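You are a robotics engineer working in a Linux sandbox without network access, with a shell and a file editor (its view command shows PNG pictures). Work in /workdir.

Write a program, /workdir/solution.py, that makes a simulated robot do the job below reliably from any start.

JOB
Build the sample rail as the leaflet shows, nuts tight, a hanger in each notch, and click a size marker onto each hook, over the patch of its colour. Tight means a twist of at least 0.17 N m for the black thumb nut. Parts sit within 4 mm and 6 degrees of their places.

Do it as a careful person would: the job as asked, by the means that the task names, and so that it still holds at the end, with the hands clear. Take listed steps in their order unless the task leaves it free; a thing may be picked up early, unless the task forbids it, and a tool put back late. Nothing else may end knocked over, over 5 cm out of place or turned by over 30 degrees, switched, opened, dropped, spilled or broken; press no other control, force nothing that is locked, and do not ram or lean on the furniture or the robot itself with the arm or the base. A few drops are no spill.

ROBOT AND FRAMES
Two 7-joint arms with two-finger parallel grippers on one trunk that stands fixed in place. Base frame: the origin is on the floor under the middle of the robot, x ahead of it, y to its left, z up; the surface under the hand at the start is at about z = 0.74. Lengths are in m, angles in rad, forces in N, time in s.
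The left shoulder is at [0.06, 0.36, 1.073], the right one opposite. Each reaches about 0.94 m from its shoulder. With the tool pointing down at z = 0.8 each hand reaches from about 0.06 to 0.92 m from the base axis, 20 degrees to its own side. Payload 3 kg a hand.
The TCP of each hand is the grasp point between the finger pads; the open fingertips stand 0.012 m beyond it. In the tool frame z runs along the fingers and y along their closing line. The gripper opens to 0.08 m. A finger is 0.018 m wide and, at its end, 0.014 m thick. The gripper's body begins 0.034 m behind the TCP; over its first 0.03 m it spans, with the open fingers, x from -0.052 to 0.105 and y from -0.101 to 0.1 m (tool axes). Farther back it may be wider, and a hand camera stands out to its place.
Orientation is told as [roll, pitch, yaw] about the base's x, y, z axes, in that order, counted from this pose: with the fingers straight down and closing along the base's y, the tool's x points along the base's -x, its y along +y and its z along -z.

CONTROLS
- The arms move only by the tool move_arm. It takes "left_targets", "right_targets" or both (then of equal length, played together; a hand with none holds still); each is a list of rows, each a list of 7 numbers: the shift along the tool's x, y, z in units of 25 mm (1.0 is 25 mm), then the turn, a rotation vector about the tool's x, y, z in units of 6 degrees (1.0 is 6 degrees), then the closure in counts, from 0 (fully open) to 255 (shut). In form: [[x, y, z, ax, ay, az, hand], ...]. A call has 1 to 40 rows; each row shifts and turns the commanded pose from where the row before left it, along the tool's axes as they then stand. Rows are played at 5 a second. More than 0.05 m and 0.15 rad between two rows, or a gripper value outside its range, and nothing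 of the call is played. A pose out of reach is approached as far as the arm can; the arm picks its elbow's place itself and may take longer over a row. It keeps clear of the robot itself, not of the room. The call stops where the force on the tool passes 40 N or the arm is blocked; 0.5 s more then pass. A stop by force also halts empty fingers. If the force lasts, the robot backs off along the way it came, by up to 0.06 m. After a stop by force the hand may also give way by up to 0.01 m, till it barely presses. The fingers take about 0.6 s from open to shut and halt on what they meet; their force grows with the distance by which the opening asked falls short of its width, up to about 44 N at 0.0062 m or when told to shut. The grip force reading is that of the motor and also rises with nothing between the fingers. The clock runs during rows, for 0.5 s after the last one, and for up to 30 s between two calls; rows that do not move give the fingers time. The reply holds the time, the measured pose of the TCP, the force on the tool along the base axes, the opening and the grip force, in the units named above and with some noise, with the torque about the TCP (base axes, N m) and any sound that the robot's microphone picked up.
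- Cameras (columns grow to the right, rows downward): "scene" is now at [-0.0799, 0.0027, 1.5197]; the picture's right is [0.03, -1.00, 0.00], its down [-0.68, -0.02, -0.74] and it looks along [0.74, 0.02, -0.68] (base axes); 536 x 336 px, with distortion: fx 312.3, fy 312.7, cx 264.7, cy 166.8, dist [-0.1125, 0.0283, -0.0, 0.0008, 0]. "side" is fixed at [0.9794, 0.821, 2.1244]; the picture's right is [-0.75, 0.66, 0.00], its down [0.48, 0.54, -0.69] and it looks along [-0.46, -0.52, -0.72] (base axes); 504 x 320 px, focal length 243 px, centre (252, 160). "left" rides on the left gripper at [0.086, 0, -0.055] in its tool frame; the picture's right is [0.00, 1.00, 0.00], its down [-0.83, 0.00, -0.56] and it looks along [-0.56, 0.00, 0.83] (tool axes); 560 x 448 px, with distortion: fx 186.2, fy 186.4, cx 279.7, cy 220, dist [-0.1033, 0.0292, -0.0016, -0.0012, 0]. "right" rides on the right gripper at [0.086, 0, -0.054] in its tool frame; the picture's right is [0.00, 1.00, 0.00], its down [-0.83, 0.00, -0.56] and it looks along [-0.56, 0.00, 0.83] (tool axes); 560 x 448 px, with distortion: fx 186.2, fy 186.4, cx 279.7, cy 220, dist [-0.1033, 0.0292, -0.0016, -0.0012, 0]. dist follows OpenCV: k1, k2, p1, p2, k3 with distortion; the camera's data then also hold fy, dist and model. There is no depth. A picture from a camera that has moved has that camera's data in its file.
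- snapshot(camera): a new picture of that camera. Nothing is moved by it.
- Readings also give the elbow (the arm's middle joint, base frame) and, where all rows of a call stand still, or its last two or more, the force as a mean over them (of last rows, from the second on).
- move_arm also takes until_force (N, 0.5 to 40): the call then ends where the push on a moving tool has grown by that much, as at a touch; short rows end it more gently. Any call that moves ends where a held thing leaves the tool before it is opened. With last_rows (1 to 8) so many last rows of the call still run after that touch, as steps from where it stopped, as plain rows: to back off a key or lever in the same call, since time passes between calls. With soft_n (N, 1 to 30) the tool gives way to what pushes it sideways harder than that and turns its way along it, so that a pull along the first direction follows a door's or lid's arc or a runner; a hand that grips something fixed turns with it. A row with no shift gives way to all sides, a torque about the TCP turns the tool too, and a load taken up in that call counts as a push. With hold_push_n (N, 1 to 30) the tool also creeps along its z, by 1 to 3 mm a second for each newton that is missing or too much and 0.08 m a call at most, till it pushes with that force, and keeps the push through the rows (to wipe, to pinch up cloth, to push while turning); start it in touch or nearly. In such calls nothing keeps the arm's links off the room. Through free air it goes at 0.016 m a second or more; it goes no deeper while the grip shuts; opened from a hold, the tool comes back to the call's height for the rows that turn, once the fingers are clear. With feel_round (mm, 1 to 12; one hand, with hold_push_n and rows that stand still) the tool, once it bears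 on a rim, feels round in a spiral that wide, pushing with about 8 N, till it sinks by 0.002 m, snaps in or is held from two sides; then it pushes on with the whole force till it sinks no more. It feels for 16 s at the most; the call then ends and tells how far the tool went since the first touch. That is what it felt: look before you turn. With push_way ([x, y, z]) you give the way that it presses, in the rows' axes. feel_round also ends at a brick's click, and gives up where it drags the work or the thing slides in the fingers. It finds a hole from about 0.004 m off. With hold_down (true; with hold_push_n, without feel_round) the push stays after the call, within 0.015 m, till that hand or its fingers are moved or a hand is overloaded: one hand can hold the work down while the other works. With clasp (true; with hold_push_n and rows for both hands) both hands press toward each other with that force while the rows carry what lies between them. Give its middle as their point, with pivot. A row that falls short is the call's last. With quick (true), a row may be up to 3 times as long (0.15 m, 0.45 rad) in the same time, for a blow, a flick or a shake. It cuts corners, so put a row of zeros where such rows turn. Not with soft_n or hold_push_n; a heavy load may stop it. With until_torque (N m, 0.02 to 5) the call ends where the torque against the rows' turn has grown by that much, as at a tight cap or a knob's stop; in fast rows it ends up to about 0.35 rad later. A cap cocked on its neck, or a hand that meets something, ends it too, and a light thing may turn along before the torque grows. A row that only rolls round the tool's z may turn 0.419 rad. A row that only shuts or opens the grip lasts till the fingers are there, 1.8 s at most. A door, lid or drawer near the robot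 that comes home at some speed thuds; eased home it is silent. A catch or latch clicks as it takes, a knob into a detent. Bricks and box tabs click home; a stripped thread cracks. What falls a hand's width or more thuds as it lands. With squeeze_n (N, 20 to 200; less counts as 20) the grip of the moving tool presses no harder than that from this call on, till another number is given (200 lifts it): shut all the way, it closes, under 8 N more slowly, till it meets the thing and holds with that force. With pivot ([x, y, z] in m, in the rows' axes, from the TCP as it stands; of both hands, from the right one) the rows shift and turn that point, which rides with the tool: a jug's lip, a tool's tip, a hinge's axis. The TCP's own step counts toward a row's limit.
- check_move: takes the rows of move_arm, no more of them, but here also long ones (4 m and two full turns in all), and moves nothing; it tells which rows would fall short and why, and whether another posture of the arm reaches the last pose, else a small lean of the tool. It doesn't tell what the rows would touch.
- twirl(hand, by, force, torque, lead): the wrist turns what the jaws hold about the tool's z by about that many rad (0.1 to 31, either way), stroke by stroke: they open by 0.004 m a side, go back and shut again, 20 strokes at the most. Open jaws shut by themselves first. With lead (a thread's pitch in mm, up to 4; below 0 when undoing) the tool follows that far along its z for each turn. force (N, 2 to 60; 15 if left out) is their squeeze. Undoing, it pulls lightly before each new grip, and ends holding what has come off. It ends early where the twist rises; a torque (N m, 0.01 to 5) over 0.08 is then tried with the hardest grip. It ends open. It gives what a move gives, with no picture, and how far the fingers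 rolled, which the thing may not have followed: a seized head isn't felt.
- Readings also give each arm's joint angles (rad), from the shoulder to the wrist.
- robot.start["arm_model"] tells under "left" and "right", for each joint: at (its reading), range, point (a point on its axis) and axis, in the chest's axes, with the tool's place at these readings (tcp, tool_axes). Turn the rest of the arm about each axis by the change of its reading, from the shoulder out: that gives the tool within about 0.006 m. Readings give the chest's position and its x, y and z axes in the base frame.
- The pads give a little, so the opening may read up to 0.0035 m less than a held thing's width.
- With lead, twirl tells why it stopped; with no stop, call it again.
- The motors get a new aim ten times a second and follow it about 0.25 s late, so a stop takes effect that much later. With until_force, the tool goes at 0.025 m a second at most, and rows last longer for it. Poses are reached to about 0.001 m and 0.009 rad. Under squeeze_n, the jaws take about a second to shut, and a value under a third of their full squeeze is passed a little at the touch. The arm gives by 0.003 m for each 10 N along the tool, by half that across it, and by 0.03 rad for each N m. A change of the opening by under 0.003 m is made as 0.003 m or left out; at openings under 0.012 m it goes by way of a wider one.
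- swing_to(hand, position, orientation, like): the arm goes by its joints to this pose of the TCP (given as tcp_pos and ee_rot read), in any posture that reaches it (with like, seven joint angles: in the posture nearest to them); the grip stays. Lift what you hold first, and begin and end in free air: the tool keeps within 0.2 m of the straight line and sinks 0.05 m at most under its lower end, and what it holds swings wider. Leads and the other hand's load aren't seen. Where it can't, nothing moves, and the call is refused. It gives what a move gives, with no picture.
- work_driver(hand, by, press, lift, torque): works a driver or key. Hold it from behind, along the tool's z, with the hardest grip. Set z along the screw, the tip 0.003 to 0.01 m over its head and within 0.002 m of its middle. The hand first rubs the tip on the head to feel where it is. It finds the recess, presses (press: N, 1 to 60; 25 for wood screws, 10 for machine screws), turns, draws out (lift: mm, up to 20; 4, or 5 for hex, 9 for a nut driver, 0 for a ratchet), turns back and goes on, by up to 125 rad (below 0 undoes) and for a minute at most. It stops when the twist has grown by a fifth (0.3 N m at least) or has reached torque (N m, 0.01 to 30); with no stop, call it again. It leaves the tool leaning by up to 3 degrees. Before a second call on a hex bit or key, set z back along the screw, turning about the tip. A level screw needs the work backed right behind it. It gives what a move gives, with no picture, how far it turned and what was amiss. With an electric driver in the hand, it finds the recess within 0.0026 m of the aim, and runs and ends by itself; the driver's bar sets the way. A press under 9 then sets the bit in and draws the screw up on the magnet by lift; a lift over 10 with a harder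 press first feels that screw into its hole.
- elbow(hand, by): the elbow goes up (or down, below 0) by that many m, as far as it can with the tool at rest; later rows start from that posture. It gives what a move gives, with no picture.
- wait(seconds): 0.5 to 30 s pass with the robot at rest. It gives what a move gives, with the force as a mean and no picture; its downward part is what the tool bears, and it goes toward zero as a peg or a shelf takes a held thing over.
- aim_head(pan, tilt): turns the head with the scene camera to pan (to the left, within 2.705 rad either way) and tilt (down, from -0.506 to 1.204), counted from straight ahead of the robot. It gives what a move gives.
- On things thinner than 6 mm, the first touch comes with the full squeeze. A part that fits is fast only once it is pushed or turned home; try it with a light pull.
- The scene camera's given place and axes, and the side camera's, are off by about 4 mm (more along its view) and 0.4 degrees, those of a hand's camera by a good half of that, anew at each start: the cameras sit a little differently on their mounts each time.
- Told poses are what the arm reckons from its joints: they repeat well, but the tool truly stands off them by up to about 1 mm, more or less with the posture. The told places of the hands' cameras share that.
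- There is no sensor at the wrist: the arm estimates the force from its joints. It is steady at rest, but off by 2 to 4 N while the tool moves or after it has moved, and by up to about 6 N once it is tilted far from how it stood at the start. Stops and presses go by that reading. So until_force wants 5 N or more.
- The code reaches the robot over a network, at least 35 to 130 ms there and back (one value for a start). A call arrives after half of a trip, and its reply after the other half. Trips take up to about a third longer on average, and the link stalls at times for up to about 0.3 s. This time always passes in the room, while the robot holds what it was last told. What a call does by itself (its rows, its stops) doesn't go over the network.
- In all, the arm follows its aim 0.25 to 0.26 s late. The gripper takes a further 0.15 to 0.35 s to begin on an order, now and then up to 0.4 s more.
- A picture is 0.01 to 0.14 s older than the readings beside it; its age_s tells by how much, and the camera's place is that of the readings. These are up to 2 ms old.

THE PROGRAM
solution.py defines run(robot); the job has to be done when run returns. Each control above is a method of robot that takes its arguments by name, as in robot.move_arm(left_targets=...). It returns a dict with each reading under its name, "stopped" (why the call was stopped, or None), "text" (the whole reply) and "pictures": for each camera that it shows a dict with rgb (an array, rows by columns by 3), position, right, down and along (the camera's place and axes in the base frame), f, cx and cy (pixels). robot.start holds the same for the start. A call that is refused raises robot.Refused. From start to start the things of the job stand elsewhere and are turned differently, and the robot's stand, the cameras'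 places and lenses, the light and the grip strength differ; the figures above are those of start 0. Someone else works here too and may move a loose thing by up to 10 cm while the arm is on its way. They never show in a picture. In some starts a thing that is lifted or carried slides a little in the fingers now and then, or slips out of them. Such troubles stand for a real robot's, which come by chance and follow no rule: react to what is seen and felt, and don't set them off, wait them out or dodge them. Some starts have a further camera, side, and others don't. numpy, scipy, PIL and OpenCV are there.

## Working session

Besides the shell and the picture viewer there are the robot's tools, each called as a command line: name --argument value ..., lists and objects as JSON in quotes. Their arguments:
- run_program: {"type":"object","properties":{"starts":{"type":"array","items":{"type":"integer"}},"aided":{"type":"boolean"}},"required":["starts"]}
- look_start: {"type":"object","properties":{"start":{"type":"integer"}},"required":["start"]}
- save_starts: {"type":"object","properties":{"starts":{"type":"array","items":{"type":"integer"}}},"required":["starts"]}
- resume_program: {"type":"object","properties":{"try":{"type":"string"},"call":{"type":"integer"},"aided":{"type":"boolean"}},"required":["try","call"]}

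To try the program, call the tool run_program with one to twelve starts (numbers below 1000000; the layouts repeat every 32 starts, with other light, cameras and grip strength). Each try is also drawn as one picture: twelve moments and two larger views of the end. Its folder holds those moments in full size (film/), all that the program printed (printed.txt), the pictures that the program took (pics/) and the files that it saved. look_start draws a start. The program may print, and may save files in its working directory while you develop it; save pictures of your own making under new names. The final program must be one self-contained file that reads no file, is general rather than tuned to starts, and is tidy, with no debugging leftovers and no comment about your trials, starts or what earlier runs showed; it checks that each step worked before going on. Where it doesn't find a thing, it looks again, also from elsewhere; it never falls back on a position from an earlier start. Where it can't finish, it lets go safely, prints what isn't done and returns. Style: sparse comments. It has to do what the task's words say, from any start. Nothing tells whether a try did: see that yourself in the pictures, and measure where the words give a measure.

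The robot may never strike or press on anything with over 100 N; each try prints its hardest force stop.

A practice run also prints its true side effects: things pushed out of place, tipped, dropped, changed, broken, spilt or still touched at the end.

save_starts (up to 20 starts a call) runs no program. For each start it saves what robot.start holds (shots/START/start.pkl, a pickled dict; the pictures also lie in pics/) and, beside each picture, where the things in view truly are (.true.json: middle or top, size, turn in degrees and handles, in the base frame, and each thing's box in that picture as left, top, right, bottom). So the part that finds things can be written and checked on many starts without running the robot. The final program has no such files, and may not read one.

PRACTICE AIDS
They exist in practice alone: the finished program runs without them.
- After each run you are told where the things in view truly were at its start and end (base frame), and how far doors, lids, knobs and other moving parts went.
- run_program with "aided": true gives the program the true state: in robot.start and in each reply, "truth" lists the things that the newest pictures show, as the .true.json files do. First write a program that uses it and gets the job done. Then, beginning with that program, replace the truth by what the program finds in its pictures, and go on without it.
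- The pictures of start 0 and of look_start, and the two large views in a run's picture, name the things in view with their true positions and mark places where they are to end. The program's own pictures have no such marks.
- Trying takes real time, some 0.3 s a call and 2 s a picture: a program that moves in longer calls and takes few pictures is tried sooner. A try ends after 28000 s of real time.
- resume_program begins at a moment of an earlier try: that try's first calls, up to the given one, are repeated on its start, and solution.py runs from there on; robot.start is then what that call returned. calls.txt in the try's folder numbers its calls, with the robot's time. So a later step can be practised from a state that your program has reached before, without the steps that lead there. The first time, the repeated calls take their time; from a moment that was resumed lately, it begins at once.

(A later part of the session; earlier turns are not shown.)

```bash
cd /workdir && cat src/50_handling.py
```

```text
# ---------------------------------------------------------------- handling

PARK = (0.45, 0.5, 1.08)
SURVEYS = (((0.68, 0.38, 1.03), (0.66, 0.12, 1.02), (0.66, -0.08, 1.0), (0.69, -0.36, 1.0)),
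           ((0.62, 0.28, 1.06), (0.56, 0.05, 1.0), (0.56, -0.2, 0.99), (0.76, -0.28, 0.99), (0.66, -0.48, 0.99)))
PECKS = np.array([(0, 0), (2, 0), (-2, 0), (0, 2), (0, -2), (3.5, 0), (-3.5, 0), (2, 2), (-2, -2), (2, -2), (-2, 2)]) * MM
HOVER = 45 * MM
TOUCH = 10


class Grip:
    """A way to take a thing: the pads shut along `axis` on `point`, with the fingertips `depth` past it.

    The hand comes from above, or from the thing's own direction `up`, and is tilted about the axis.
    """

    def __init__(self, thing, point, axis, width, depth, tilt, cost=0.0, up=None):
        self.thing, self.point, self.axis, self.width, self.depth = thing, point, axis, width, depth
        self.tilt, self.cost, self.up = tilt * DEG, cost, up
        self.opening = max(width + 9 * MM, 20 * MM)

    @property
    def pose(self):
        across = self.thing.pose[:3, :3] @ self.axis
        if self.up is None:
            axes = rot(Z * (heading(across) - 90 * DEG)) @ rot(X * np.clip(across[2], -10 * DEG, 10 * DEG))
        else:
            axes = self.thing.pose[:3, :3] @ np.c_[np.cross(self.axis, self.up), self.axis, self.up]
        rise = 12 * MM * np.cos(self.tilt) + 10 * MM * abs(np.sin(self.tilt)) - self.depth
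        return frame(apply(self.thing.pose, self.point) + axes[:, 2] * rise, axes @ rot(Y * self.tilt) @ TOOL_DOWN)

    @property
    def fits(self):
        """Whether the open gripper keeps off the thing itself."""
        pieces, thing = gripper(shift(z=1) @ self.pose, self.opening), [(self.thing.shape, shift(z=1) @ self.thing.pose)]
        return clearance(pieces[:2], thing) > -0.5 * MM and clearance(pieces[2:], thing) > 3 * MM

    def hold(self, tool):
        """The thing's pose in the tool's frame once the pads have shut on it."""
        hold = inv(tool) @ self.thing.pose
        point = apply(hold, self.point)
        return shift(y=-point[1]) @ turned_about(point, aligning(hold[:3, :3] @ self.axis, Y), hold)


class Worker:
    """Moves, looks, takes and sets down. `failed` lists the tool poses that led to trouble in this step."""

    def __init__(self, robot):
        self.body, self.scene = Body(robot), Scene()
        self.failed, self.bound_for = [], np.eye(4)

    def obstacles(self, arm, *skip):
        pieces, other = self.scene.others(arm.held, *skip), arm.other
        if other.held:
            pieces += gripper(other.aim, other.grip.width) + [(FOREARM, *other.chain.solve([other.aim])[2])]
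        return pieces

    def awkwardness(self, arm, poses):
        """A cost for each tool pose, endless where the joints or the forearm have no room."""
        if not poses:
            return np.zeros(0)
        costs, obstacles = [], self.obstacles(arm)
        for pose, room, angles, forearm in zip(poses, *arm.chain.solve(poses)):
            free = clearance([(FOREARM, forearm)], obstacles, 40 * MM) if room > 0.04 else 0
            twist = wrap(arm.lean_and_spin(pose)[1] - heading(pose[:3, 3] - arm.chain.shoulder))
            failures = sum(distance(pose, f) < 0.08 and np.linalg.norm(rotvec(inv(pose) @ f)) < 0.4 for f in self.failed)
            costs.append(max(0.0, 1 - room / 0.35) ** 2 + 0.15 * twist ** 2 + (2 - free / (20 * MM)) ** 2 + 2 * failures
                         if free > 12 * MM else np.inf)
        return np.array(costs)

    def raised(self, arm, pose, height):
        """A pose lifted to a height, and drawn toward the shoulder as far as the reach demands."""
        if pose[2, 3] >= height:
            return pose
        inward = unit((arm.chain.shoulder - pose[:3, 3]) * (1, 1, 0))
        poses = [frame(inward * d + Z * (height - pose[2, 3])) @ pose for d in np.arange(0, 0.15, 0.015)]
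        return poses[np.argmax(arm.chain.solve(poses)[0] > 0.04)]

    def lifted(self, arm, pose):
        return self.raised(arm, pose, pose[2, 3] + 25 * MM)

    def route(self, arm, goal):
        """The lowest way up, across and down on which the arm and its load keep clear, if there is one."""
        obstacles = self.obstacles(arm)

        def room(pose, forearm):
            return clearance(arm.pieces(pose) + [(FOREARM, forearm)], obstacles)

        def clear(start, end, needed):
            poses = arm.way(start, end, np.clip(2 * needed, 7 * MM, 15 * MM), 0.1)
            reach, angles, forearms = arm.chain.solve(poses)
            return reach.min() > min(reaches.min(), 0) - 0.3 and np.abs(np.diff(angles, axis=0)).max(initial=0) < 1.5 \
                and all(room(*at) > needed for at in zip(poses, forearms))

        def way_out(pose, needed):
            steps = [pose, pose @ shift(z=-0.06), *(frame(rot(Z * k * 45 * DEG) @ X * d) @ pose for d in (0.06, 0.13) for k in range(8))]
            return next((s for s in steps if clear(s, self.raised(arm, s, 1.1), needed) and clear(pose, s, needed)), pose)

        reaches, _, ends = arm.chain.solve([arm.aim, goal])
        rooms = [room(*at) for at in zip((arm.aim, goal), ends)]
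        if rooms[1] < -2 * MM:
            return None
        for margin, detour in ((15 * MM, False), (7 * MM, False), (7 * MM, True)):
            leaving, arriving = np.minimum(rooms, margin) - 2 * MM
            first, last = (way_out(arm.aim, leaving), way_out(goal, arriving)) if detour else (arm.aim, goal)
            for height in np.r_[0, np.arange(min(first[2, 3], last[2, 3]) + 0.03, 1.25, 0.03)]:
                way = [arm.aim, first, self.raised(arm, first, height), self.raised(arm, last, height), last, goal]
                needs = (leaving, leaving, 15 * MM if height else max(min(leaving, arriving), 8 * MM), arriving, arriving)
                legs = [leg for leg in zip(way, way[1:], needs) if not np.allclose(*leg[:2])]
                if all(clear(*leg) for leg in sorted(legs, key=lambda leg: -leg[2])):
                    return [end for _, end, _ in legs] or [goal]
        return None

    def park(self, arm):
        place = np.multiply(PARK, (1, arm.outward, 1))
        if np.linalg.norm(arm.aim[:3, 3] - place) > 0.02:
            way = self.route(arm, tool_pose(place))
            if not way:
                back = arm.aim @ shift(z=-30 * MM)
                arm.move(back, self.raised(arm, back, 1.1), step=10 * MM)
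            arm.move(*way or [tool_pose(place)])
        wound_up = abs(arm.reading('joint angles')[2]) > 0.35
        if arm.pose[2, 3] > 1 and (wound_up or np.linalg.norm(arm.pose[:3, 3] - place) > 0.02):
            self.body.call('swing_to', hand=arm.side, position=list(place), orientation=[0, 0, 0], like=list(arm.chain.zero))
            arm.aim = arm.pose

    def move(self, arm, *goals, **options):
        stopped = arm.move(*goals, **options)
        if stopped and (stopped != 'out of reach' or distance(arm.pose, goals[-1]) > 10 * MM):
            raise Trouble(f'the {arm.side} arm was stopped: {stopped}')

    def travel(self, arm, goal, rest=2):
        if not arm.other.held:
            self.park(arm.other)
        self.bound_for, way = goal, self.route(arm, goal)
        if not way:
            raise Trouble(f'there is no clear way for the {arm.side} arm')
        self.move(arm, *way, rest=rest)
        sag = arm.chain.forward(arm.chain.solve([goal])[1])[1][0, 3, 2] - arm.reading('elbow')[2]
        if sag > 15 * MM and not arm.held:
            self.body.call('elbow', hand=arm.side, by=float(sag))
            arm.move(arm.pose, rest=1)
        arm.aim = arm.pose

    def survey(self):
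        """Finds everything on the table; looks again from elsewhere while a part is missing."""
        views = []
        for places in SURVEYS:
            for place in places:
                arm = self.body.nearer_arm(place)
                self.travel(arm, tool_pose(place))
                views.append(arm.look())
            self.park(arm)
            try:
                self.scene.update(views, View(self.body.snapshot('scene')))
            except Trouble:
                if places is SURVEYS[-1]:
                    raise
                continue
            if not any(map(self.scene.lacks, PARTS)):
                return

    def look_at(self, arm, point, turned, back=55 * MM):
        """A view of a point, with the camera swung by `turned` degrees off the line from the shoulder."""
        ahead = heading(point - arm.chain.shoulder)
        options = list(itertools.product((0, -20, 20, -40, 40), (0, 15, 30), (0, 35, 70, 120, 170)))
        poses = [frame(point, rot(Z * ahead) @ rot(Y * -lean * DEG)) @ tool_pose(Z * (back + more * MM), (turned + swing) * DEG)
                 for swing, lean, more in options]
        costs = self.awkwardness(arm, poses) + np.abs(options) @ (0.04, 0.02, 0.02)
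        free = (poses[k] for k in np.argsort(costs) if costs[k] < np.inf and clearance(arm.pieces(poses[k]), self.obstacles(arm)) > 15 * MM)
        for pose in itertools.islice(free, 6):
            if self.route(arm, pose):
                self.travel(arm, pose)
                return arm.look()
        raise Trouble('a place is out of sight')

    def inspect(self, arm, thing, point=None, back=55 * MM):
        """Measures a thing from two sides, and the loose things next to it. Returns the views."""
        point = thing.centre if point is None else point
        if arm.gap < 0.05:
            arm.open()
        views = [self.look_at(arm, point, turned, back) for turned in (35, -35)]
        score = self.scene.refit(thing, views)
        if score > 0.3 and thing.certainty < 0.3:
            turned = wrap(heading(thing.pose[:3, 2]) - heading(point - arm.chain.shoulder), np.pi) / DEG
            views.append(self.look_at(arm, thing.centre, turned, 40 * MM))
            score = self.scene.refit(thing, views)
        if score < 0.33:
            raise Missing(thing)
        for other in self.scene.things:
            if other.shape in (NUT, MARKER) and not other.built and 0 < np.linalg.norm(other.centre - thing.centre) < 0.06:
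                self.scene.refit(other, views)
        return views

    @staticmethod
    def tightness(tools, opening, obstacles):
        """A cost for how near the gripper comes to things at these poses, endless where it touches."""
        room = min(clearance(gripper(tool, opening), obstacles, 8 * MM) for tool in tools)
        return ((8 * MM - room) / (4 * MM)) ** 2 if room > -0.5 * MM else np.inf

    def options(self, arm, grips, goals, also=()):
        """Grips with one of the thing's `goals` for each, as (cost, grip, goal) from the cheapest on.

        The thing has to pass the poses `also` as well. By then the other hand will be out of the way.
        """
        def strain(tools):
            return self.awkwardness(arm, [t @ shift(z=-back) for t in tools for back in (0, HOVER)]).reshape(-1, 2).max(1)

        def crowding(grip, tools):
            backed = [tool @ shift(z=-back) for tool in tools for back in (0, 0.012, 0.026, HOVER)]
            obstacles = self.obstacles(arm, grip.thing)
            return max(self.tightness(backed, grip.opening, obstacles), self.tightness(tools, grip.width, obstacles))

        def add(cost, *entry):
            if cost < np.inf:
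                heapq.heappush(queue, (cost, next(serial), *entry))

        queue, serial = [], itertools.count()
        for grip, cost in zip(grips, strain([grip.pose for grip in grips])):
            add(cost + grip.cost, 'take', grip, None)
        while queue:
            cost, _, check, grip, goal = heapq.heappop(queue)
            tool_at = inv(grip.hold(grip.pose))
            if not check:
                yield cost, grip, goal
            elif check == 'take' and grip.fits:
                add(cost + crowding(grip, [grip.pose]), 'carry', grip, None)
            with imagined(arm.other, grip=None):
                if check == 'carry':
                    tools, choices = [pose @ tool_at for pose in also], list(goals(grip))
                    cost += crowding(grip, tools) + strain(tools).max() if also else 0
                    for (extra, goal), more in zip(choices, strain([goal @ tool_at for _, goal in choices if cost < np.inf])):
                        add(cost + extra + more, 'leave', grip, goal)
                elif check == 'leave':
                    add(cost + crowding(grip, [goal @ tool_at]), None, grip, goal)

    def choose(self, arm, grips, goals, also=(), suits=lambda grip, goal: True):
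        """The cheapest of the options for which there is a way to the thing and on to its goal."""
        failures = collections.Counter()
        for cost, grip, goal in self.options(arm, grips, goals, also):
            if failures[grip] > 2:
                continue
            hold = grip.hold(grip.pose)
            with imagined(arm, opening=grip.opening):
                way = self.route(arm, grip.pose @ shift(z=-HOVER))
            with imagined(arm, aim=self.lifted(arm, grip.pose), grip=grip, hold=hold), imagined(arm.other, grip=None):
                way = way and self.route(arm, shift(z=30 * MM) @ goal @ inv(hold))
            if way and suits(grip, goal):
                return cost, grip, goal
            failures[grip] += 1
            if sum(failures.values()) > 15:
                break
        return np.inf, None, None

    def grasp(self, arm, grip, views=()):
        """Looks once more from just above, then shuts the fingers on the thing."""
        thing = grip.thing
        arm.open(grip.opening)
        self.travel(arm, grip.pose @ shift(z=-HOVER))
        view = arm.look()
        self.scene.refine(thing, [*views, view], 1 if views else 2)
        if fit(thing.shape, thing.pose, [view], 0.5, 0.2, others=self.obstacles(arm, thing), tries=4)[1] < 0.3:
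            raise Missing(thing)
        self.move(arm, grip.pose @ shift(z=-0.7 * HOVER), step=15 * MM)
        if arm.move(grip.pose, step=5 * MM, until_force=TOUCH):
            if distance(arm.pose, grip.pose) > 3 * MM:
                raise Trouble(f'something is in the way to the {thing.name}')
            arm.move(arm.pose @ shift(z=-1 * MM))
        tool = arm.pose
        arm.open(0, squeeze_n=200)
        if not -3.5 * MM < arm.gap - grip.width < 2.5 * MM:
            arm.open(grip.opening)
            raise Trouble(f'the {thing.name} is not between the pads')
        arm.grip, arm.hold = grip, grip.hold(tool)

    def take(self, arm, grip, views=()):
        self.grasp(arm, grip, views)
        grip.thing.home = grip.thing.pose
        self.move(arm, self.lifted(arm, arm.aim), step=12 * MM)

    def pick(self, thing, grips, goals, views=(), also=(), aids=()):
        """Takes a thing in a grip that suits one of its goals. Returns the arm and that goal.

        If it lies wrongly for that, the other hand first lifts it in one of the `aids` and holds it out.
        """
        nearer = self.body.nearer_arm(thing.centre)
        for arm in (nearer, nearer.other):
            _, grip, goal = self.choose(arm, grips, goals, also)
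            if grip:
                self.take(arm, grip, views)
                return arm, goal
        helper = self.hold_out(thing, aids, grips, goals, views, also)
        arm = helper.other
        _, grip, goal = self.choose(arm, grips, goals, also)
        if not grip:
            raise Trouble(f'the {arm.side} hand cannot take the {thing.name} over')
        self.grasp(arm, grip)
        self.release(helper, 70 * MM)
        thing.home = self.scene.upright_place(thing)
        self.park(helper)
        return arm, goal

    def hold_out(self, thing, aids, grips, goals, views, also):
        """Lifts a thing in one of the aids and holds it where the other hand can take it. Returns the arm."""
        def offers():
            for y, z, roll, yaw in itertools.product((-0.15, 0, 0.15), (1.02, 1.1), (0, 45, 90), range(0, 360, 90)):
                offer = shift(0.62, y, z) @ turn(X, helper.outward * roll * DEG) @ turn(Z, yaw * DEG)
                with imagined(thing, pose=offer):
                    free = clearance([(thing.shape, offer)], self.scene.others(thing)) > 20 * MM
                    cost = next(self.options(helper.other, grips, goals, also), [np.inf])[0] if free else np.inf
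                if cost < np.inf:
                    yield cost + 5 * (z - 1), offer

        def on_own_side(aid):
            tool_at = inv(aid.hold(aid.pose))
            return [(cost, offer) for cost, offer in offered if (offer @ tool_at)[1, 2] * helper.outward < 0.1]

        def taken_over(aid, offer):
            with imagined(helper, aim=offer @ inv(aid.hold(aid.pose)), grip=aid), imagined(thing, pose=offer):
                return self.choose(helper.other, grips, goals, also)[1]

        aids = [aid for aid in aids if any(clearance(gripper(shift(z=1) @ aid.pose, aid.opening),
                                                     gripper(shift(z=1) @ g.pose, g.opening)) > 15 * MM for g in grips)]
        nearer = self.body.nearer_arm(thing.centre)
        for helper in (nearer, nearer.other):
            if next(self.options(helper, aids, lambda aid: [(0, shift(z=0.1) @ thing.pose)]), None):
                offered = list(offers())
                _, aid, offer = self.choose(helper, aids, on_own_side, suits=taken_over)
                if aid:
                    self.take(helper, aid, views)
                    self.travel(helper, offer @ inv(helper.hold))
                    self.check_hold(helper)
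                    thing.pose = helper.pose @ helper.hold
                    return helper
        self.bound_for = frame(thing.centre)
        raise Trouble(f'no grip on the {thing.name} will do')

    def check_hold(self, arm):
        """Notices if the held thing has slid in the fingers. Returns the view."""
        thing = arm.held
        if arm.gap < max(arm.grip.width - 6 * MM, 1 * MM):
            raise Trouble(f'the {thing.name} slipped out')
        view = arm.look()
        known = view.tool @ arm.hold
        shifts = 1 + 1.7 * np.abs(view.tool[2, :3])
        pose, score = fit(thing.shape, known, [view], shifts * (1, 0.2, 1), (0.2, 2 + 2 * (thing.shape.radius < 0.03), 0.2), view.tool)
        GAIN[:] = score, fit(thing.shape, known, [view], 0.3, 0.1, view.tool, tries=4)[1]  #dev
        if score > max(fit(thing.shape, known, [view], 0.3, 0.1, view.tool, tries=4)[1] + 0.1, 0.3):
            arm.hold = inv(view.tool) @ pose
        view.blocks.append((thing.shape, view.tool @ arm.hold))
        return view

    def bring(self, arm, pose):
        """Takes the held thing exactly to a pose near by."""
        self.move(arm, pose @ inv(arm.hold), step=15 * MM)
        arm.settle(pose @ inv(arm.hold))

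    def insert(self, arm, goal, entry):
        """Lowers the held thing into a seat that it meets `entry` above its goal; where it bears on the rim,
        tries the places around. Returns the goal as found."""
        def left():
            return (arm.pose @ arm.hold)[2, 3] - goal[2, 3]

        across = unit(arm.aim[:3, 1] * (1, 1, 0))
        for peck in PECKS:
            aimed = frame(peck @ [np.cross(across, Z), across]) @ goal
            self.bring(arm, shift(z=entry + 4 * MM) @ aimed)
            stopped = arm.move(shift(z=-left() - 3 * MM) @ arm.aim, step=min(entry / 4, 4 * MM), until_force=8)
            arm.aim = arm.pose
            if 'left the tool' in str(stopped):
                break
            if left() < min(0.62 * entry, 8 * MM):
                return aimed
            self.move(arm, shift(z=entry + 6 * MM - left()) @ arm.aim, step=10 * MM, rest=1)
            self.check_hold(arm)
        raise Trouble(f'the {arm.held.name} does not go into its seat')

    def release(self, arm, back=HOVER):
        arm.held.pose = arm.pose @ arm.hold
        opening, arm.grip = arm.grip.opening, None
        arm.open(opening)
        arm.move(arm.aim @ shift(z=-back), step=20 * MM)

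    def set_down(self, arm, goal):
        self.travel(arm, shift(z=30 * MM) @ goal @ inv(arm.hold))
        self.check_hold(arm)
        self.bring(arm, shift(z=15 * MM) @ goal)
        if arm.move(goal @ inv(arm.hold), step=3 * MM, until_force=7):
            arm.move(shift(z=1 * MM) @ arm.pose)
        self.release(arm)

    def put_back(self, arm):
        """Returns the held thing to where it lay; if that fails, lowers it onto what is below."""
        thing, goals = arm.held, []
        home, thing.home = thing.home, None
        if home is not None:
            goals = [turned_about(apply(home, thing.shape.middle), rot(Z * yaw), home) for yaw in (0, np.pi)]
        for goal in goals:
            tool = goal @ inv(arm.hold)
            if self.awkwardness(arm, [tool])[0] + self.tightness([tool], arm.grip.opening, self.obstacles(arm)) < np.inf:
                return self.set_down(arm, goal)
        arm.move(shift(z=TABLE - arm.aim[2, 3]) @ arm.aim, step=5 * MM, until_force=7)
        return self.release(arm)

    def recover(self):
        """Leaves both hands empty and clear."""
        for arm in self.body.arms:
            arm.aim = arm.pose
            if arm.held and (arm.gap < 1 * MM or arm.held.name == 'foot'):
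                self.release(arm, 20 * MM)
        for arm in sorted(self.body.arms, key=lambda arm: bool(arm.held)):
            if arm.held:
                self.put_back(arm)
            self.park(arm)
            arm.open()
GAIN = [0, 0]  #dev
```

```bash
cd /workdir && cat src/60_foot.py; sed -n 1,230p src/70_job.py
```

```text
# ---------------------------------------------------------------- walking the foot into reach

HEEL = FOOT.half[0]
SWEEPS = [(end, way * 6 * MM * drive, way * 3.5 * DEG * (not drive)) for end in (-1, 1) for drive in (0, 1) for way in (-1, 1)]


def walked(place, spin, end, drive, angle):
    """The foot's middle and direction (complex numbers) once one end has pushed it or swung it about the other."""
    turned = spin * np.exp(1j * angle)
    return place + drive * spin + end * HEEL * (turned - spin), turned


class Floorplan:
    """Where the foot may go, and how well each place suits the building."""

    def __init__(self, scene, arms):
        self.front, self.grid = scene.front, Grid((0.3, -0.8), (1.3, 0.8), 3 * MM)
        self.left, self.right = (arm.chain.shoulder[:2] @ [1, 1j] for arm in arms)
        points = np.concatenate([apply(pose, shape.points) for shape, pose in scene.others(scene.the('foot'))])
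        self.low_room, self.high_room = (self.room(points[chosen]) for chosen in (points[:, 2] < 0.795, points[:, 2] > 0.795))
        palms = [t.centre + np.outer(np.linspace(-0.1, 0.1, 30), np.cross(Z, t.pose[:3, 0]))
                 for t in scene.loose('hanger') + scene.loose('rail')]
        self.pick_room = self.room(np.concatenate(palms or [np.zeros((1, 3))]))
        rim = FOOT.points[FOOT.points[:, 2] < 1 * MM][:, :2] @ [1, 1j]
        self.rim = np.r_[rim[::8], FOOT.corners[FOOT.corners[:, 2] == 0][:, :2] @ [1, 1j]]

    def cells(self, places):
        return tuple(np.clip(((part - low) / self.grid.cell + 0.5).astype(int), 0, size - 1)
                     for part, low, size in zip((places.real, places.imag), self.grid.low, self.grid.shape))

    def room(self, points):
        free = np.ones(self.grid.shape, bool)
        free[self.cells(points[:, :2] @ [1, 1j])] = False
        return np.float32(ndimage.distance_transform_edt(free) * self.grid.cell)

    def margin(self, place, spin):
        return np.min([self.low_room[self.cells(place + spin * point)] for point in self.rim], axis=0)

    def flaws(self, place, spin):
        """The foot is to stand across the table, with every notch in reach of both arms and room to thread hangers;
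        best with the patches at the back, so that this room lies over the table."""
        leftward = spin * np.sign(spin.imag)
        near, far = place + leftward * NOTCHES[-1], place - leftward * NOTCHES[-1]
        sockets = [place + end * leftward * SOCKET_X for end in (1, -1)]
        stretch = [np.abs(near - self.right) - 0.025, np.abs(far - 0.035j * spin - self.left), np.abs(sockets[0] - self.right) - 0.045]
        crowding = [2 * (self.front + HEEL * np.abs(spin.real) + FOOT.half[1] * np.abs(spin.imag) - place.real),
                    *(0.06 - self.pick_room[self.cells(socket)] for socket in sockets),
                    *(0.05 - self.high_room[self.cells(near - 1j * spin * d)] for d in (-0.12, 0.1, 0.17, 0.24)),
                    0.4 * (self.front + 0.13 - place.real)]
        return ((np.maximum(np.subtract(stretch, 0.77), 0) / (18 * MM)) ** 2).sum(0) \
            + ((np.maximum(crowding, 0) / (12 * MM)) ** 2).sum(0) + (np.angle(leftward / 1j) / (12 * DEG)) ** 2 \
            + 14 * (spin.imag < 0)

    def allowed(self, place, spin, end):
        """How far along each row of poses a hand can take the foot by this end."""
        socket, heel = place + end * SOCKET_X * spin, place - end * HEEL * spin
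        margin = self.margin(place, spin)
        free = ((np.minimum(np.abs(socket - self.left), np.abs(socket - self.right)) < 0.81)
                & (margin >= np.minimum(margin[:, :1], 9 * MM)) & (self.high_room[self.cells(socket)] > 0.06)
                & (place.real > self.front + 0.05) & (heel.real - FOOT.half[1] * np.abs(spin.imag) > self.front + 8 * MM))
        palms = [np.min([self.high_room[self.cells(socket + way * spin * d)] for d in (-0.085, -0.045, 0.045, 0.085)], axis=0) > 0.035
                 for way in (1, 1j)]
        return np.any([np.cumprod(free & palm, axis=1) for palm in palms], axis=0)

    def plan(self, pose):
        """The moves (end, drive, angle) to the place that is best for its number of moves, and that place's flaws."""
        place, spin = np.array([pose[:2, 3] @ [1, 1j]]), np.array([pose[:2, 0] @ [1, 1j]])
        paths, seen, counts = [[]], np.zeros(0, complex), np.arange(27)
        best = (self.flaws(place, spin)[0], [])
        for depth in range(1, 17):
            if depth >= best[0] + len(best[1]) or not paths:
                break
            found = []
            for k, (end, drive, angle) in enumerate(SWEEPS):
                p, s = walked(place[:, None], spin[:, None], end, drive * counts, angle * counts)
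                parent, count = np.nonzero(self.allowed(p, s, end))
                found.append((p[parent, count], s[parent, count], parent, count, np.full(len(count), k)))
            p, s, parent, count, sweep = (np.concatenate(part) for part in zip(*found))
            flaws = self.flaws(p, s)
            order = np.argsort(flaws)
            keys = (np.round(p / (10 * MM)) + 1000 * np.round(np.angle(s) / (5 * DEG)))[order]
            first = np.sort(np.unique(keys, return_index=True)[1])
            first = first[~np.isin(keys[first], seen) | (first == 0)][:2500]
            seen, kept = np.r_[seen, keys[first]], order[first]
            place, spin = p[kept], s[kept]
            paths = [paths[parent[i]] + [np.multiply(SWEEPS[sweep[i]], (1, count[i], count[i]))] for i in kept]
            if paths and flaws[kept[0]] + depth < best[0] + len(best[1]):
                best = (flaws[kept[0]], paths[0])
        return best[1], best[0]


def foot_way(pose, end, drive, angle):
    """The foot's poses along a move."""
    shares = np.linspace(0, 1, 2 + int(abs(drive) / (15 * MM) + abs(angle) / (3 * DEG)))
    return [pose @ shift(x=share * drive - end * HEEL) @ turn(Z, share * angle) @ shift(x=end * HEEL) for share in shares]


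# ---------------------------------------------------------------- the job

SOCKETS = {1: -SOCKET_X, 2: SOCKET_X}
POST_SEAT, NUT_ENTRY, MARKER_SEAT, MARKER_ENTRY = 9 * MM, 6 * MM, 16 * MM, 7 * MM
RAIL_HEIGHT = TABLE + POST_SEAT + POST_LENGTH
THREADED, TWIST = 24 * MM, 0.25
MARKER_FACES = [(Y, 16), (X, 28), (Z, 20)]
TRIES = 12


def spun(pose, count, cost=0.0):
    return [(cost, pose @ turn(Z, k * 2 * np.pi / count)) for k in range(count)]


def tilts(low, high, ease, best=0):
    return [(tilt, abs(abs(tilt) - best) / ease) for tilt in range(low, high + 1, 10)]


def turns_left(pose):
    """How many quarter turns it takes to stand a marker upright."""
    return 1 if np.abs(pose[2, :3]).argmax() < 2 else 0 if pose[2, 2] > 0 else 2


def bar_grips(thing, points, faces, depth, leans, up=None):
    """Grips across a bar; `points` pairs places (mm) with their costs, `faces` axes with the widths along them."""
    return [Grip(thing, np.multiply(point, MM), sign * axis, width * MM, depth * MM, tilt, cost + extra, up)
            for axis, width in faces if up is not None or abs(thing.pose[2, :3] @ axis) < 0.6
            for sign in (-1, 1) for point, cost in points for tilt, extra in leans]


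def hook_grips(hanger):
    return (bar_grips(hanger, [((0, 0, 0), 0)], [(Y, 7)], 2, tilts(-20, 20, 15), Z)
            + bar_grips(hanger, [((0, 0, -2), 3)], [(X, 28)], 8, tilts(-60, 60, 25), Z))


def frame_grips(hanger):
    """Grips on the bar and the shoulders of a fallen hanger."""
    members = [([(x, 0, -112.5) for x in (0, -40, 40, -70, 70)], Z, 7),
               *(([(side * 55, 0, -68.5), (side * 85, 0, -79)], unit((side * 0.34, 0, 0.94)), 10) for side in (-1, 1))]
    return [grip for points, across, width in members
            for grip in bar_grips(hanger, [(p, abs(p[0]) / 100) for p in points], [(across, width), (Y, 7)], 2.5, tilts(-40, 40, 20)[::2])]


class Job(Worker):
    """The steps of the leaflet. `done` holds the part of each finished step."""

    def __init__(self, robot):
        super().__init__(robot)
        self.done = {}

    def to_do(self):
        notches = range(6)
        if ('rail',) in self.done:
            notches = sorted(notches, key=lambda k: self.notch(k)[1, 3])
        steps = [('foot',), *(('post', n) for n in SOCKETS), ('rail',), *((kind, n) for n in SOCKETS for kind in ('nut', 'tight nut')),
                 *(('hanger', k) for k in notches), *(('marker', k) for k in notches), ('review',)]
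        return [step for step in steps if step not in self.done]

    def perform(self, step):
        work = {'foot': self.place_foot, 'post': self.set_post, 'rail': self.lay_rail, 'nut': self.set_nut,
                'tight nut': self.tighten, 'hanger': self.hang, 'marker': self.mark, 'review': self.review}[step[0]]
        self.done[step] = work(*step[1:])

    def build(self):
        """Works through the steps. After any trouble it clears the hands and surveys the table anew."""
        troubles, lost_track = collections.Counter(), True
        while self.to_do():
            step = self.to_do()[0]
            if step[0] == 'marker':
                step = min((s for s in self.to_do() if s[0] == 'marker'), key=lambda s: troubles[s] // 2)
            try:
                if lost_track:
                    self.recover()
                    self.survey()
                self.perform(step)
                self.failed, lost_track = [], False
            except Trouble as trouble:
                print(*step, '-', trouble)
                if not any(arm.held and arm.gap < 1 * MM for arm in self.body.arms):
                    self.failed.append(self.bound_for)
                troubles[step], lost_track = troubles[step] + 1, True
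                if troubles[step] == TRIES:
                    return
                if isinstance(trouble, Missing) and trouble.thing.built:
                    self.done = {s: part for s, part in self.done.items() if part is not trouble.thing}
                for thing in self.scene.things:
                    thing.built &= thing in self.done.values()

    def fetch(self, name, seat):
        """The handiest loose part of that name, with the nearer arm."""
        def cost(thing):
            failures = sum(np.linalg.norm(f[:2, 3] - thing.centre[:2]) < 0.03 for f in self.failed)
            return np.linalg.norm(thing.centre - seat[:3, 3]) + 0.3 * (thing.stands + failures)

        if not self.scene.loose(name):
            raise Trouble(f'no {name} is to be seen')
        thing = min(self.scene.loose(name), key=cost)
        return thing, self.body.nearer_arm(thing.centre)

    def accept(self, arm, thing, seat, within=4 * MM):
        """Counts a part as built if it is seen in its seat, at a glance or from two sides."""
        thing.built, place = True, apply(seat, thing.shape.middle)
        for sides in ((), (35, -35)):
            thing.pose = seat
            views = [self.look_at(arm, seat[:3, 3] if thing.shape is HANGER else place, turned) for turned in sides] or [arm.look()]
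            if self.scene.refine(thing, views, 2) > 0.33 and (np.abs(thing.centre - place) < within).all():
                return thing
        raise Missing(thing)

    def found_seated(self, name, shape, seat):
        """A part that is missing from the table may sit in its seat already."""
        if self.scene.lacks(name):
            thing = Thing(name, shape, seat)
            self.scene.things.append(thing)
            try:
                return self.accept(self.body.nearer_arm(thing.centre), thing, seat)
            except Missing:
                self.scene.things.remove(thing)
        return None

    def deliver(self, arm, goal, seat, entry):
        thing = arm.held
        self.travel(arm, shift(z=entry + 20 * MM) @ goal @ inv(arm.hold))
        self.check_hold(arm)
        self.insert(arm, goal, entry)
        self.release(arm, 60 * MM)
        return self.accept(arm, thing, seat)

    def place_foot(self):
        foot = self.scene.the('foot')
        floorplan = Floorplan(self.scene, self.body.arms)
        for _ in range(40):
            moves, _ = floorplan.plan(foot.pose)
            if not moves:
                return foot
            self.walk(foot, *moves[0])
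        raise Trouble('the foot does not come into place')

    def walk(self, foot, end, drive, angle):
        """Lifts one end of the foot a little by its socket and moves it."""
        socket, others = np.array([end * SOCKET_X, 0, SOCKET_TOP]), self.scene.others(foot)
        grips = [grip for axis, cost in ((X, not drive), (Y, 2 * bool(drive)))
                 for grip in bar_grips(foot, [(socket / MM, cost)], [(axis, 27)], 23, [(t, abs(t) / 30) for t in (0, -15, 15, -28, 28)])]
        for share in (1, 0.6, 0.3):
            way, options = foot_way(foot.pose, end, share * drive, share * angle), []
            for arm, grip in itertools.product(self.body.arms, grips):
                tools = [pose @ inv(foot.pose) @ grip.pose for pose in (*way[::4], way[-1])]
                if np.abs(np.diff([arm.lean_and_spin(tool)[1] for tool in tools])).max() < 1:
                    cost = grip.cost + self.awkwardness(arm, tools).max()
                    if cost < np.inf:
                        options.append((cost + self.tightness(tools, 0.045, others), arm, grip))
            cost, arm, grip = min(options, key=lambda option: option[0], default=(np.inf, None, None))
            if cost < np.inf:
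                break
        else:
            raise Trouble('no grip on the foot will do')
        grip.opening = 0.045
        self.grasp(arm, grip)
        way, hand = foot_way(foot.pose, end, share * drive, share * angle), inv(foot.pose) @ arm.aim
        half, lifted = (shift(-end * HEEL) @ turn(Y, -end * tilt * DEG) @ shift(end * HEEL) @ hand for tilt in (1.4, 2.8))
        stopped = arm.play([way[0] @ half, way[0] @ lifted, *(pose @ lifted for pose in way)])
        arm.move(arm.aim @ inv(lifted) @ hand, step=4 * MM)
        arm.hold = inv(arm.pose) @ flat(*(arm.pose @ arm.hold)[:2, 3], TABLE, heading((arm.pose @ arm.hold)[:3, 0]))
        self.release(arm)
        view = self.look_at(arm, apply(foot.pose, socket / 3), 0, 0.12)
        foot.pose, score = best_fit(FOOT, [foot.pose, *way[:-1]], [view], (5, 5, 0), (0, 0, 1.5), others)
        if stopped or score < 0.3:
            raise Trouble('the foot did not follow')

    def set_post(self, number):
        foot = self.scene.the('foot')
        if seated := self.found_seated('post', POST, foot.pose @ shift(SOCKETS[number], 0, POST_SEAT)):
            return seated
        socket = apply(foot.pose, (SOCKETS[number], 0, SOCKET_TOP))
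        self.inspect(self.body.nearer_arm(socket), foot, socket)
        seat = foot.pose @ shift(SOCKETS[number], 0, POST_SEAT)
        post, arm = self.fetch('post', seat)
        views = self.inspect(arm, post, apply(post.pose, Z * 0.11), 0.08)
        grips = bar_grips(post, [(Z * 146, 0), (Z * 120, 1), (Z * 95, 2)], [(X, 18), (Y, 18)], 8, tilts(-30, 30, 15, 10))
        return self.deliver(*self.pick(post, grips, lambda grip: spun(seat, 4), views), seat, SOCKET_TOP - POST_SEAT)

    def stud(self, number):
        """The tip of a post's stud, measured anew."""
        post, tip = self.done['post', number], Z * (POST_LENGTH + STUD_LENGTH)
        self.inspect(self.body.nearer_arm(post.centre), post, apply(post.pose, tip), 45 * MM)
        return apply(post.pose, tip)

    def lay_rail(self):
        first, second = map(self.stud, SOCKETS)
        seat = flat(*(first + second)[:2] / 2, RAIL_HEIGHT, heading(second - first))
        if seated := self.found_seated('rail', RAIL, seat):
            return seated
        rail, arm = self.fetch('rail', seat)
        views = self.inspect(arm, rail, back=0.1)
        leans = tilts(-30, 30, 20)
        grips = bar_grips(rail, [((x, 0, 7), abs(x) / 30) for x in (0, -20, 20, -40, 40)], [(Y, 8.4)], 4, leans, Z)
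        sideways = bar_grips(rail, [((x, 0, 9), abs(x) / 60) for x in (0, -40, 40, -80, 80)], [(Z, 18), (Y, 8.4)], 4, leans)
        arm, goal = self.pick(rail, grips + sideways * int(abs(rail.pose[2, 1]) > 0.7), lambda grip: spun(seat, 2), views, aids=sideways)
        return self.deliver(arm, goal, seat, STUD_LENGTH)

    def set_nut(self, number):
        seat = flat(*self.stud(number)[:2], RAIL_HEIGHT + STUD_LENGTH + NUT_HEIGHT / 2 - NUT_ENTRY, 0)
        if seated := self.found_seated('nut', NUT, shift(z=-NUT_ENTRY / 2) @ seat):
            return seated
        nut, arm = self.fetch('nut', seat)
        views = self.inspect(arm, nut)
        axes = [rot(Z * angle * DEG) @ X for angle in range(0, 360, 15)]
        grips = [Grip(nut, np.zeros(3), axis, 24 * MM, depth * MM, tilt, cost + abs(tilt) / 25 + 30 * (nut.pose[2, :3] @ axis) ** 2)
                 for axis in axes if abs(nut.pose[2, :3] @ axis) < 0.4 for tilt in (0, -15, 15, -30, 30, -42, 42)
                 for depth, cost in ((4.5, 0), (1.5, 2), (-1, 4))]
        return self.deliver(*self.pick(nut, grips, lambda grip: spun(seat, 12) + spun(seat @ turn(X, np.pi), 12), views), seat, NUT_ENTRY)

    def straddle(self, arm, place, yaw):
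        """Lowers the open fingers around a nut."""
        tool = tool_pose(place + Z * 9 * MM, yaw)
        arm.open(0.038)
        self.travel(arm, shift(z=30 * MM) @ tool)
        self.move(arm, tool, step=5 * MM, until_force=TOUCH)
        arm.settle(tool)

    def tighten(self, number):
        nut, seat = self.done['nut', number], RAIL_HEIGHT + EYE_HEIGHT + NUT_HEIGHT / 2
        arm = self.body.nearer_arm(nut.centre)
        self.inspect(arm, nut, back=45 * MM)
        self.straddle(arm, np.r_[nut.centre[:2], np.clip(nut.centre[2], seat, seat + NUT_ENTRY)], heading(nut.centre - arm.chain.shoulder))
        for _ in range(6):
            stopped = self.body.call('twirl', hand=arm.side, by=31, force=15, torque=TWIST, lead=1.0)['stopped']
            arm.aim = arm.pose
```

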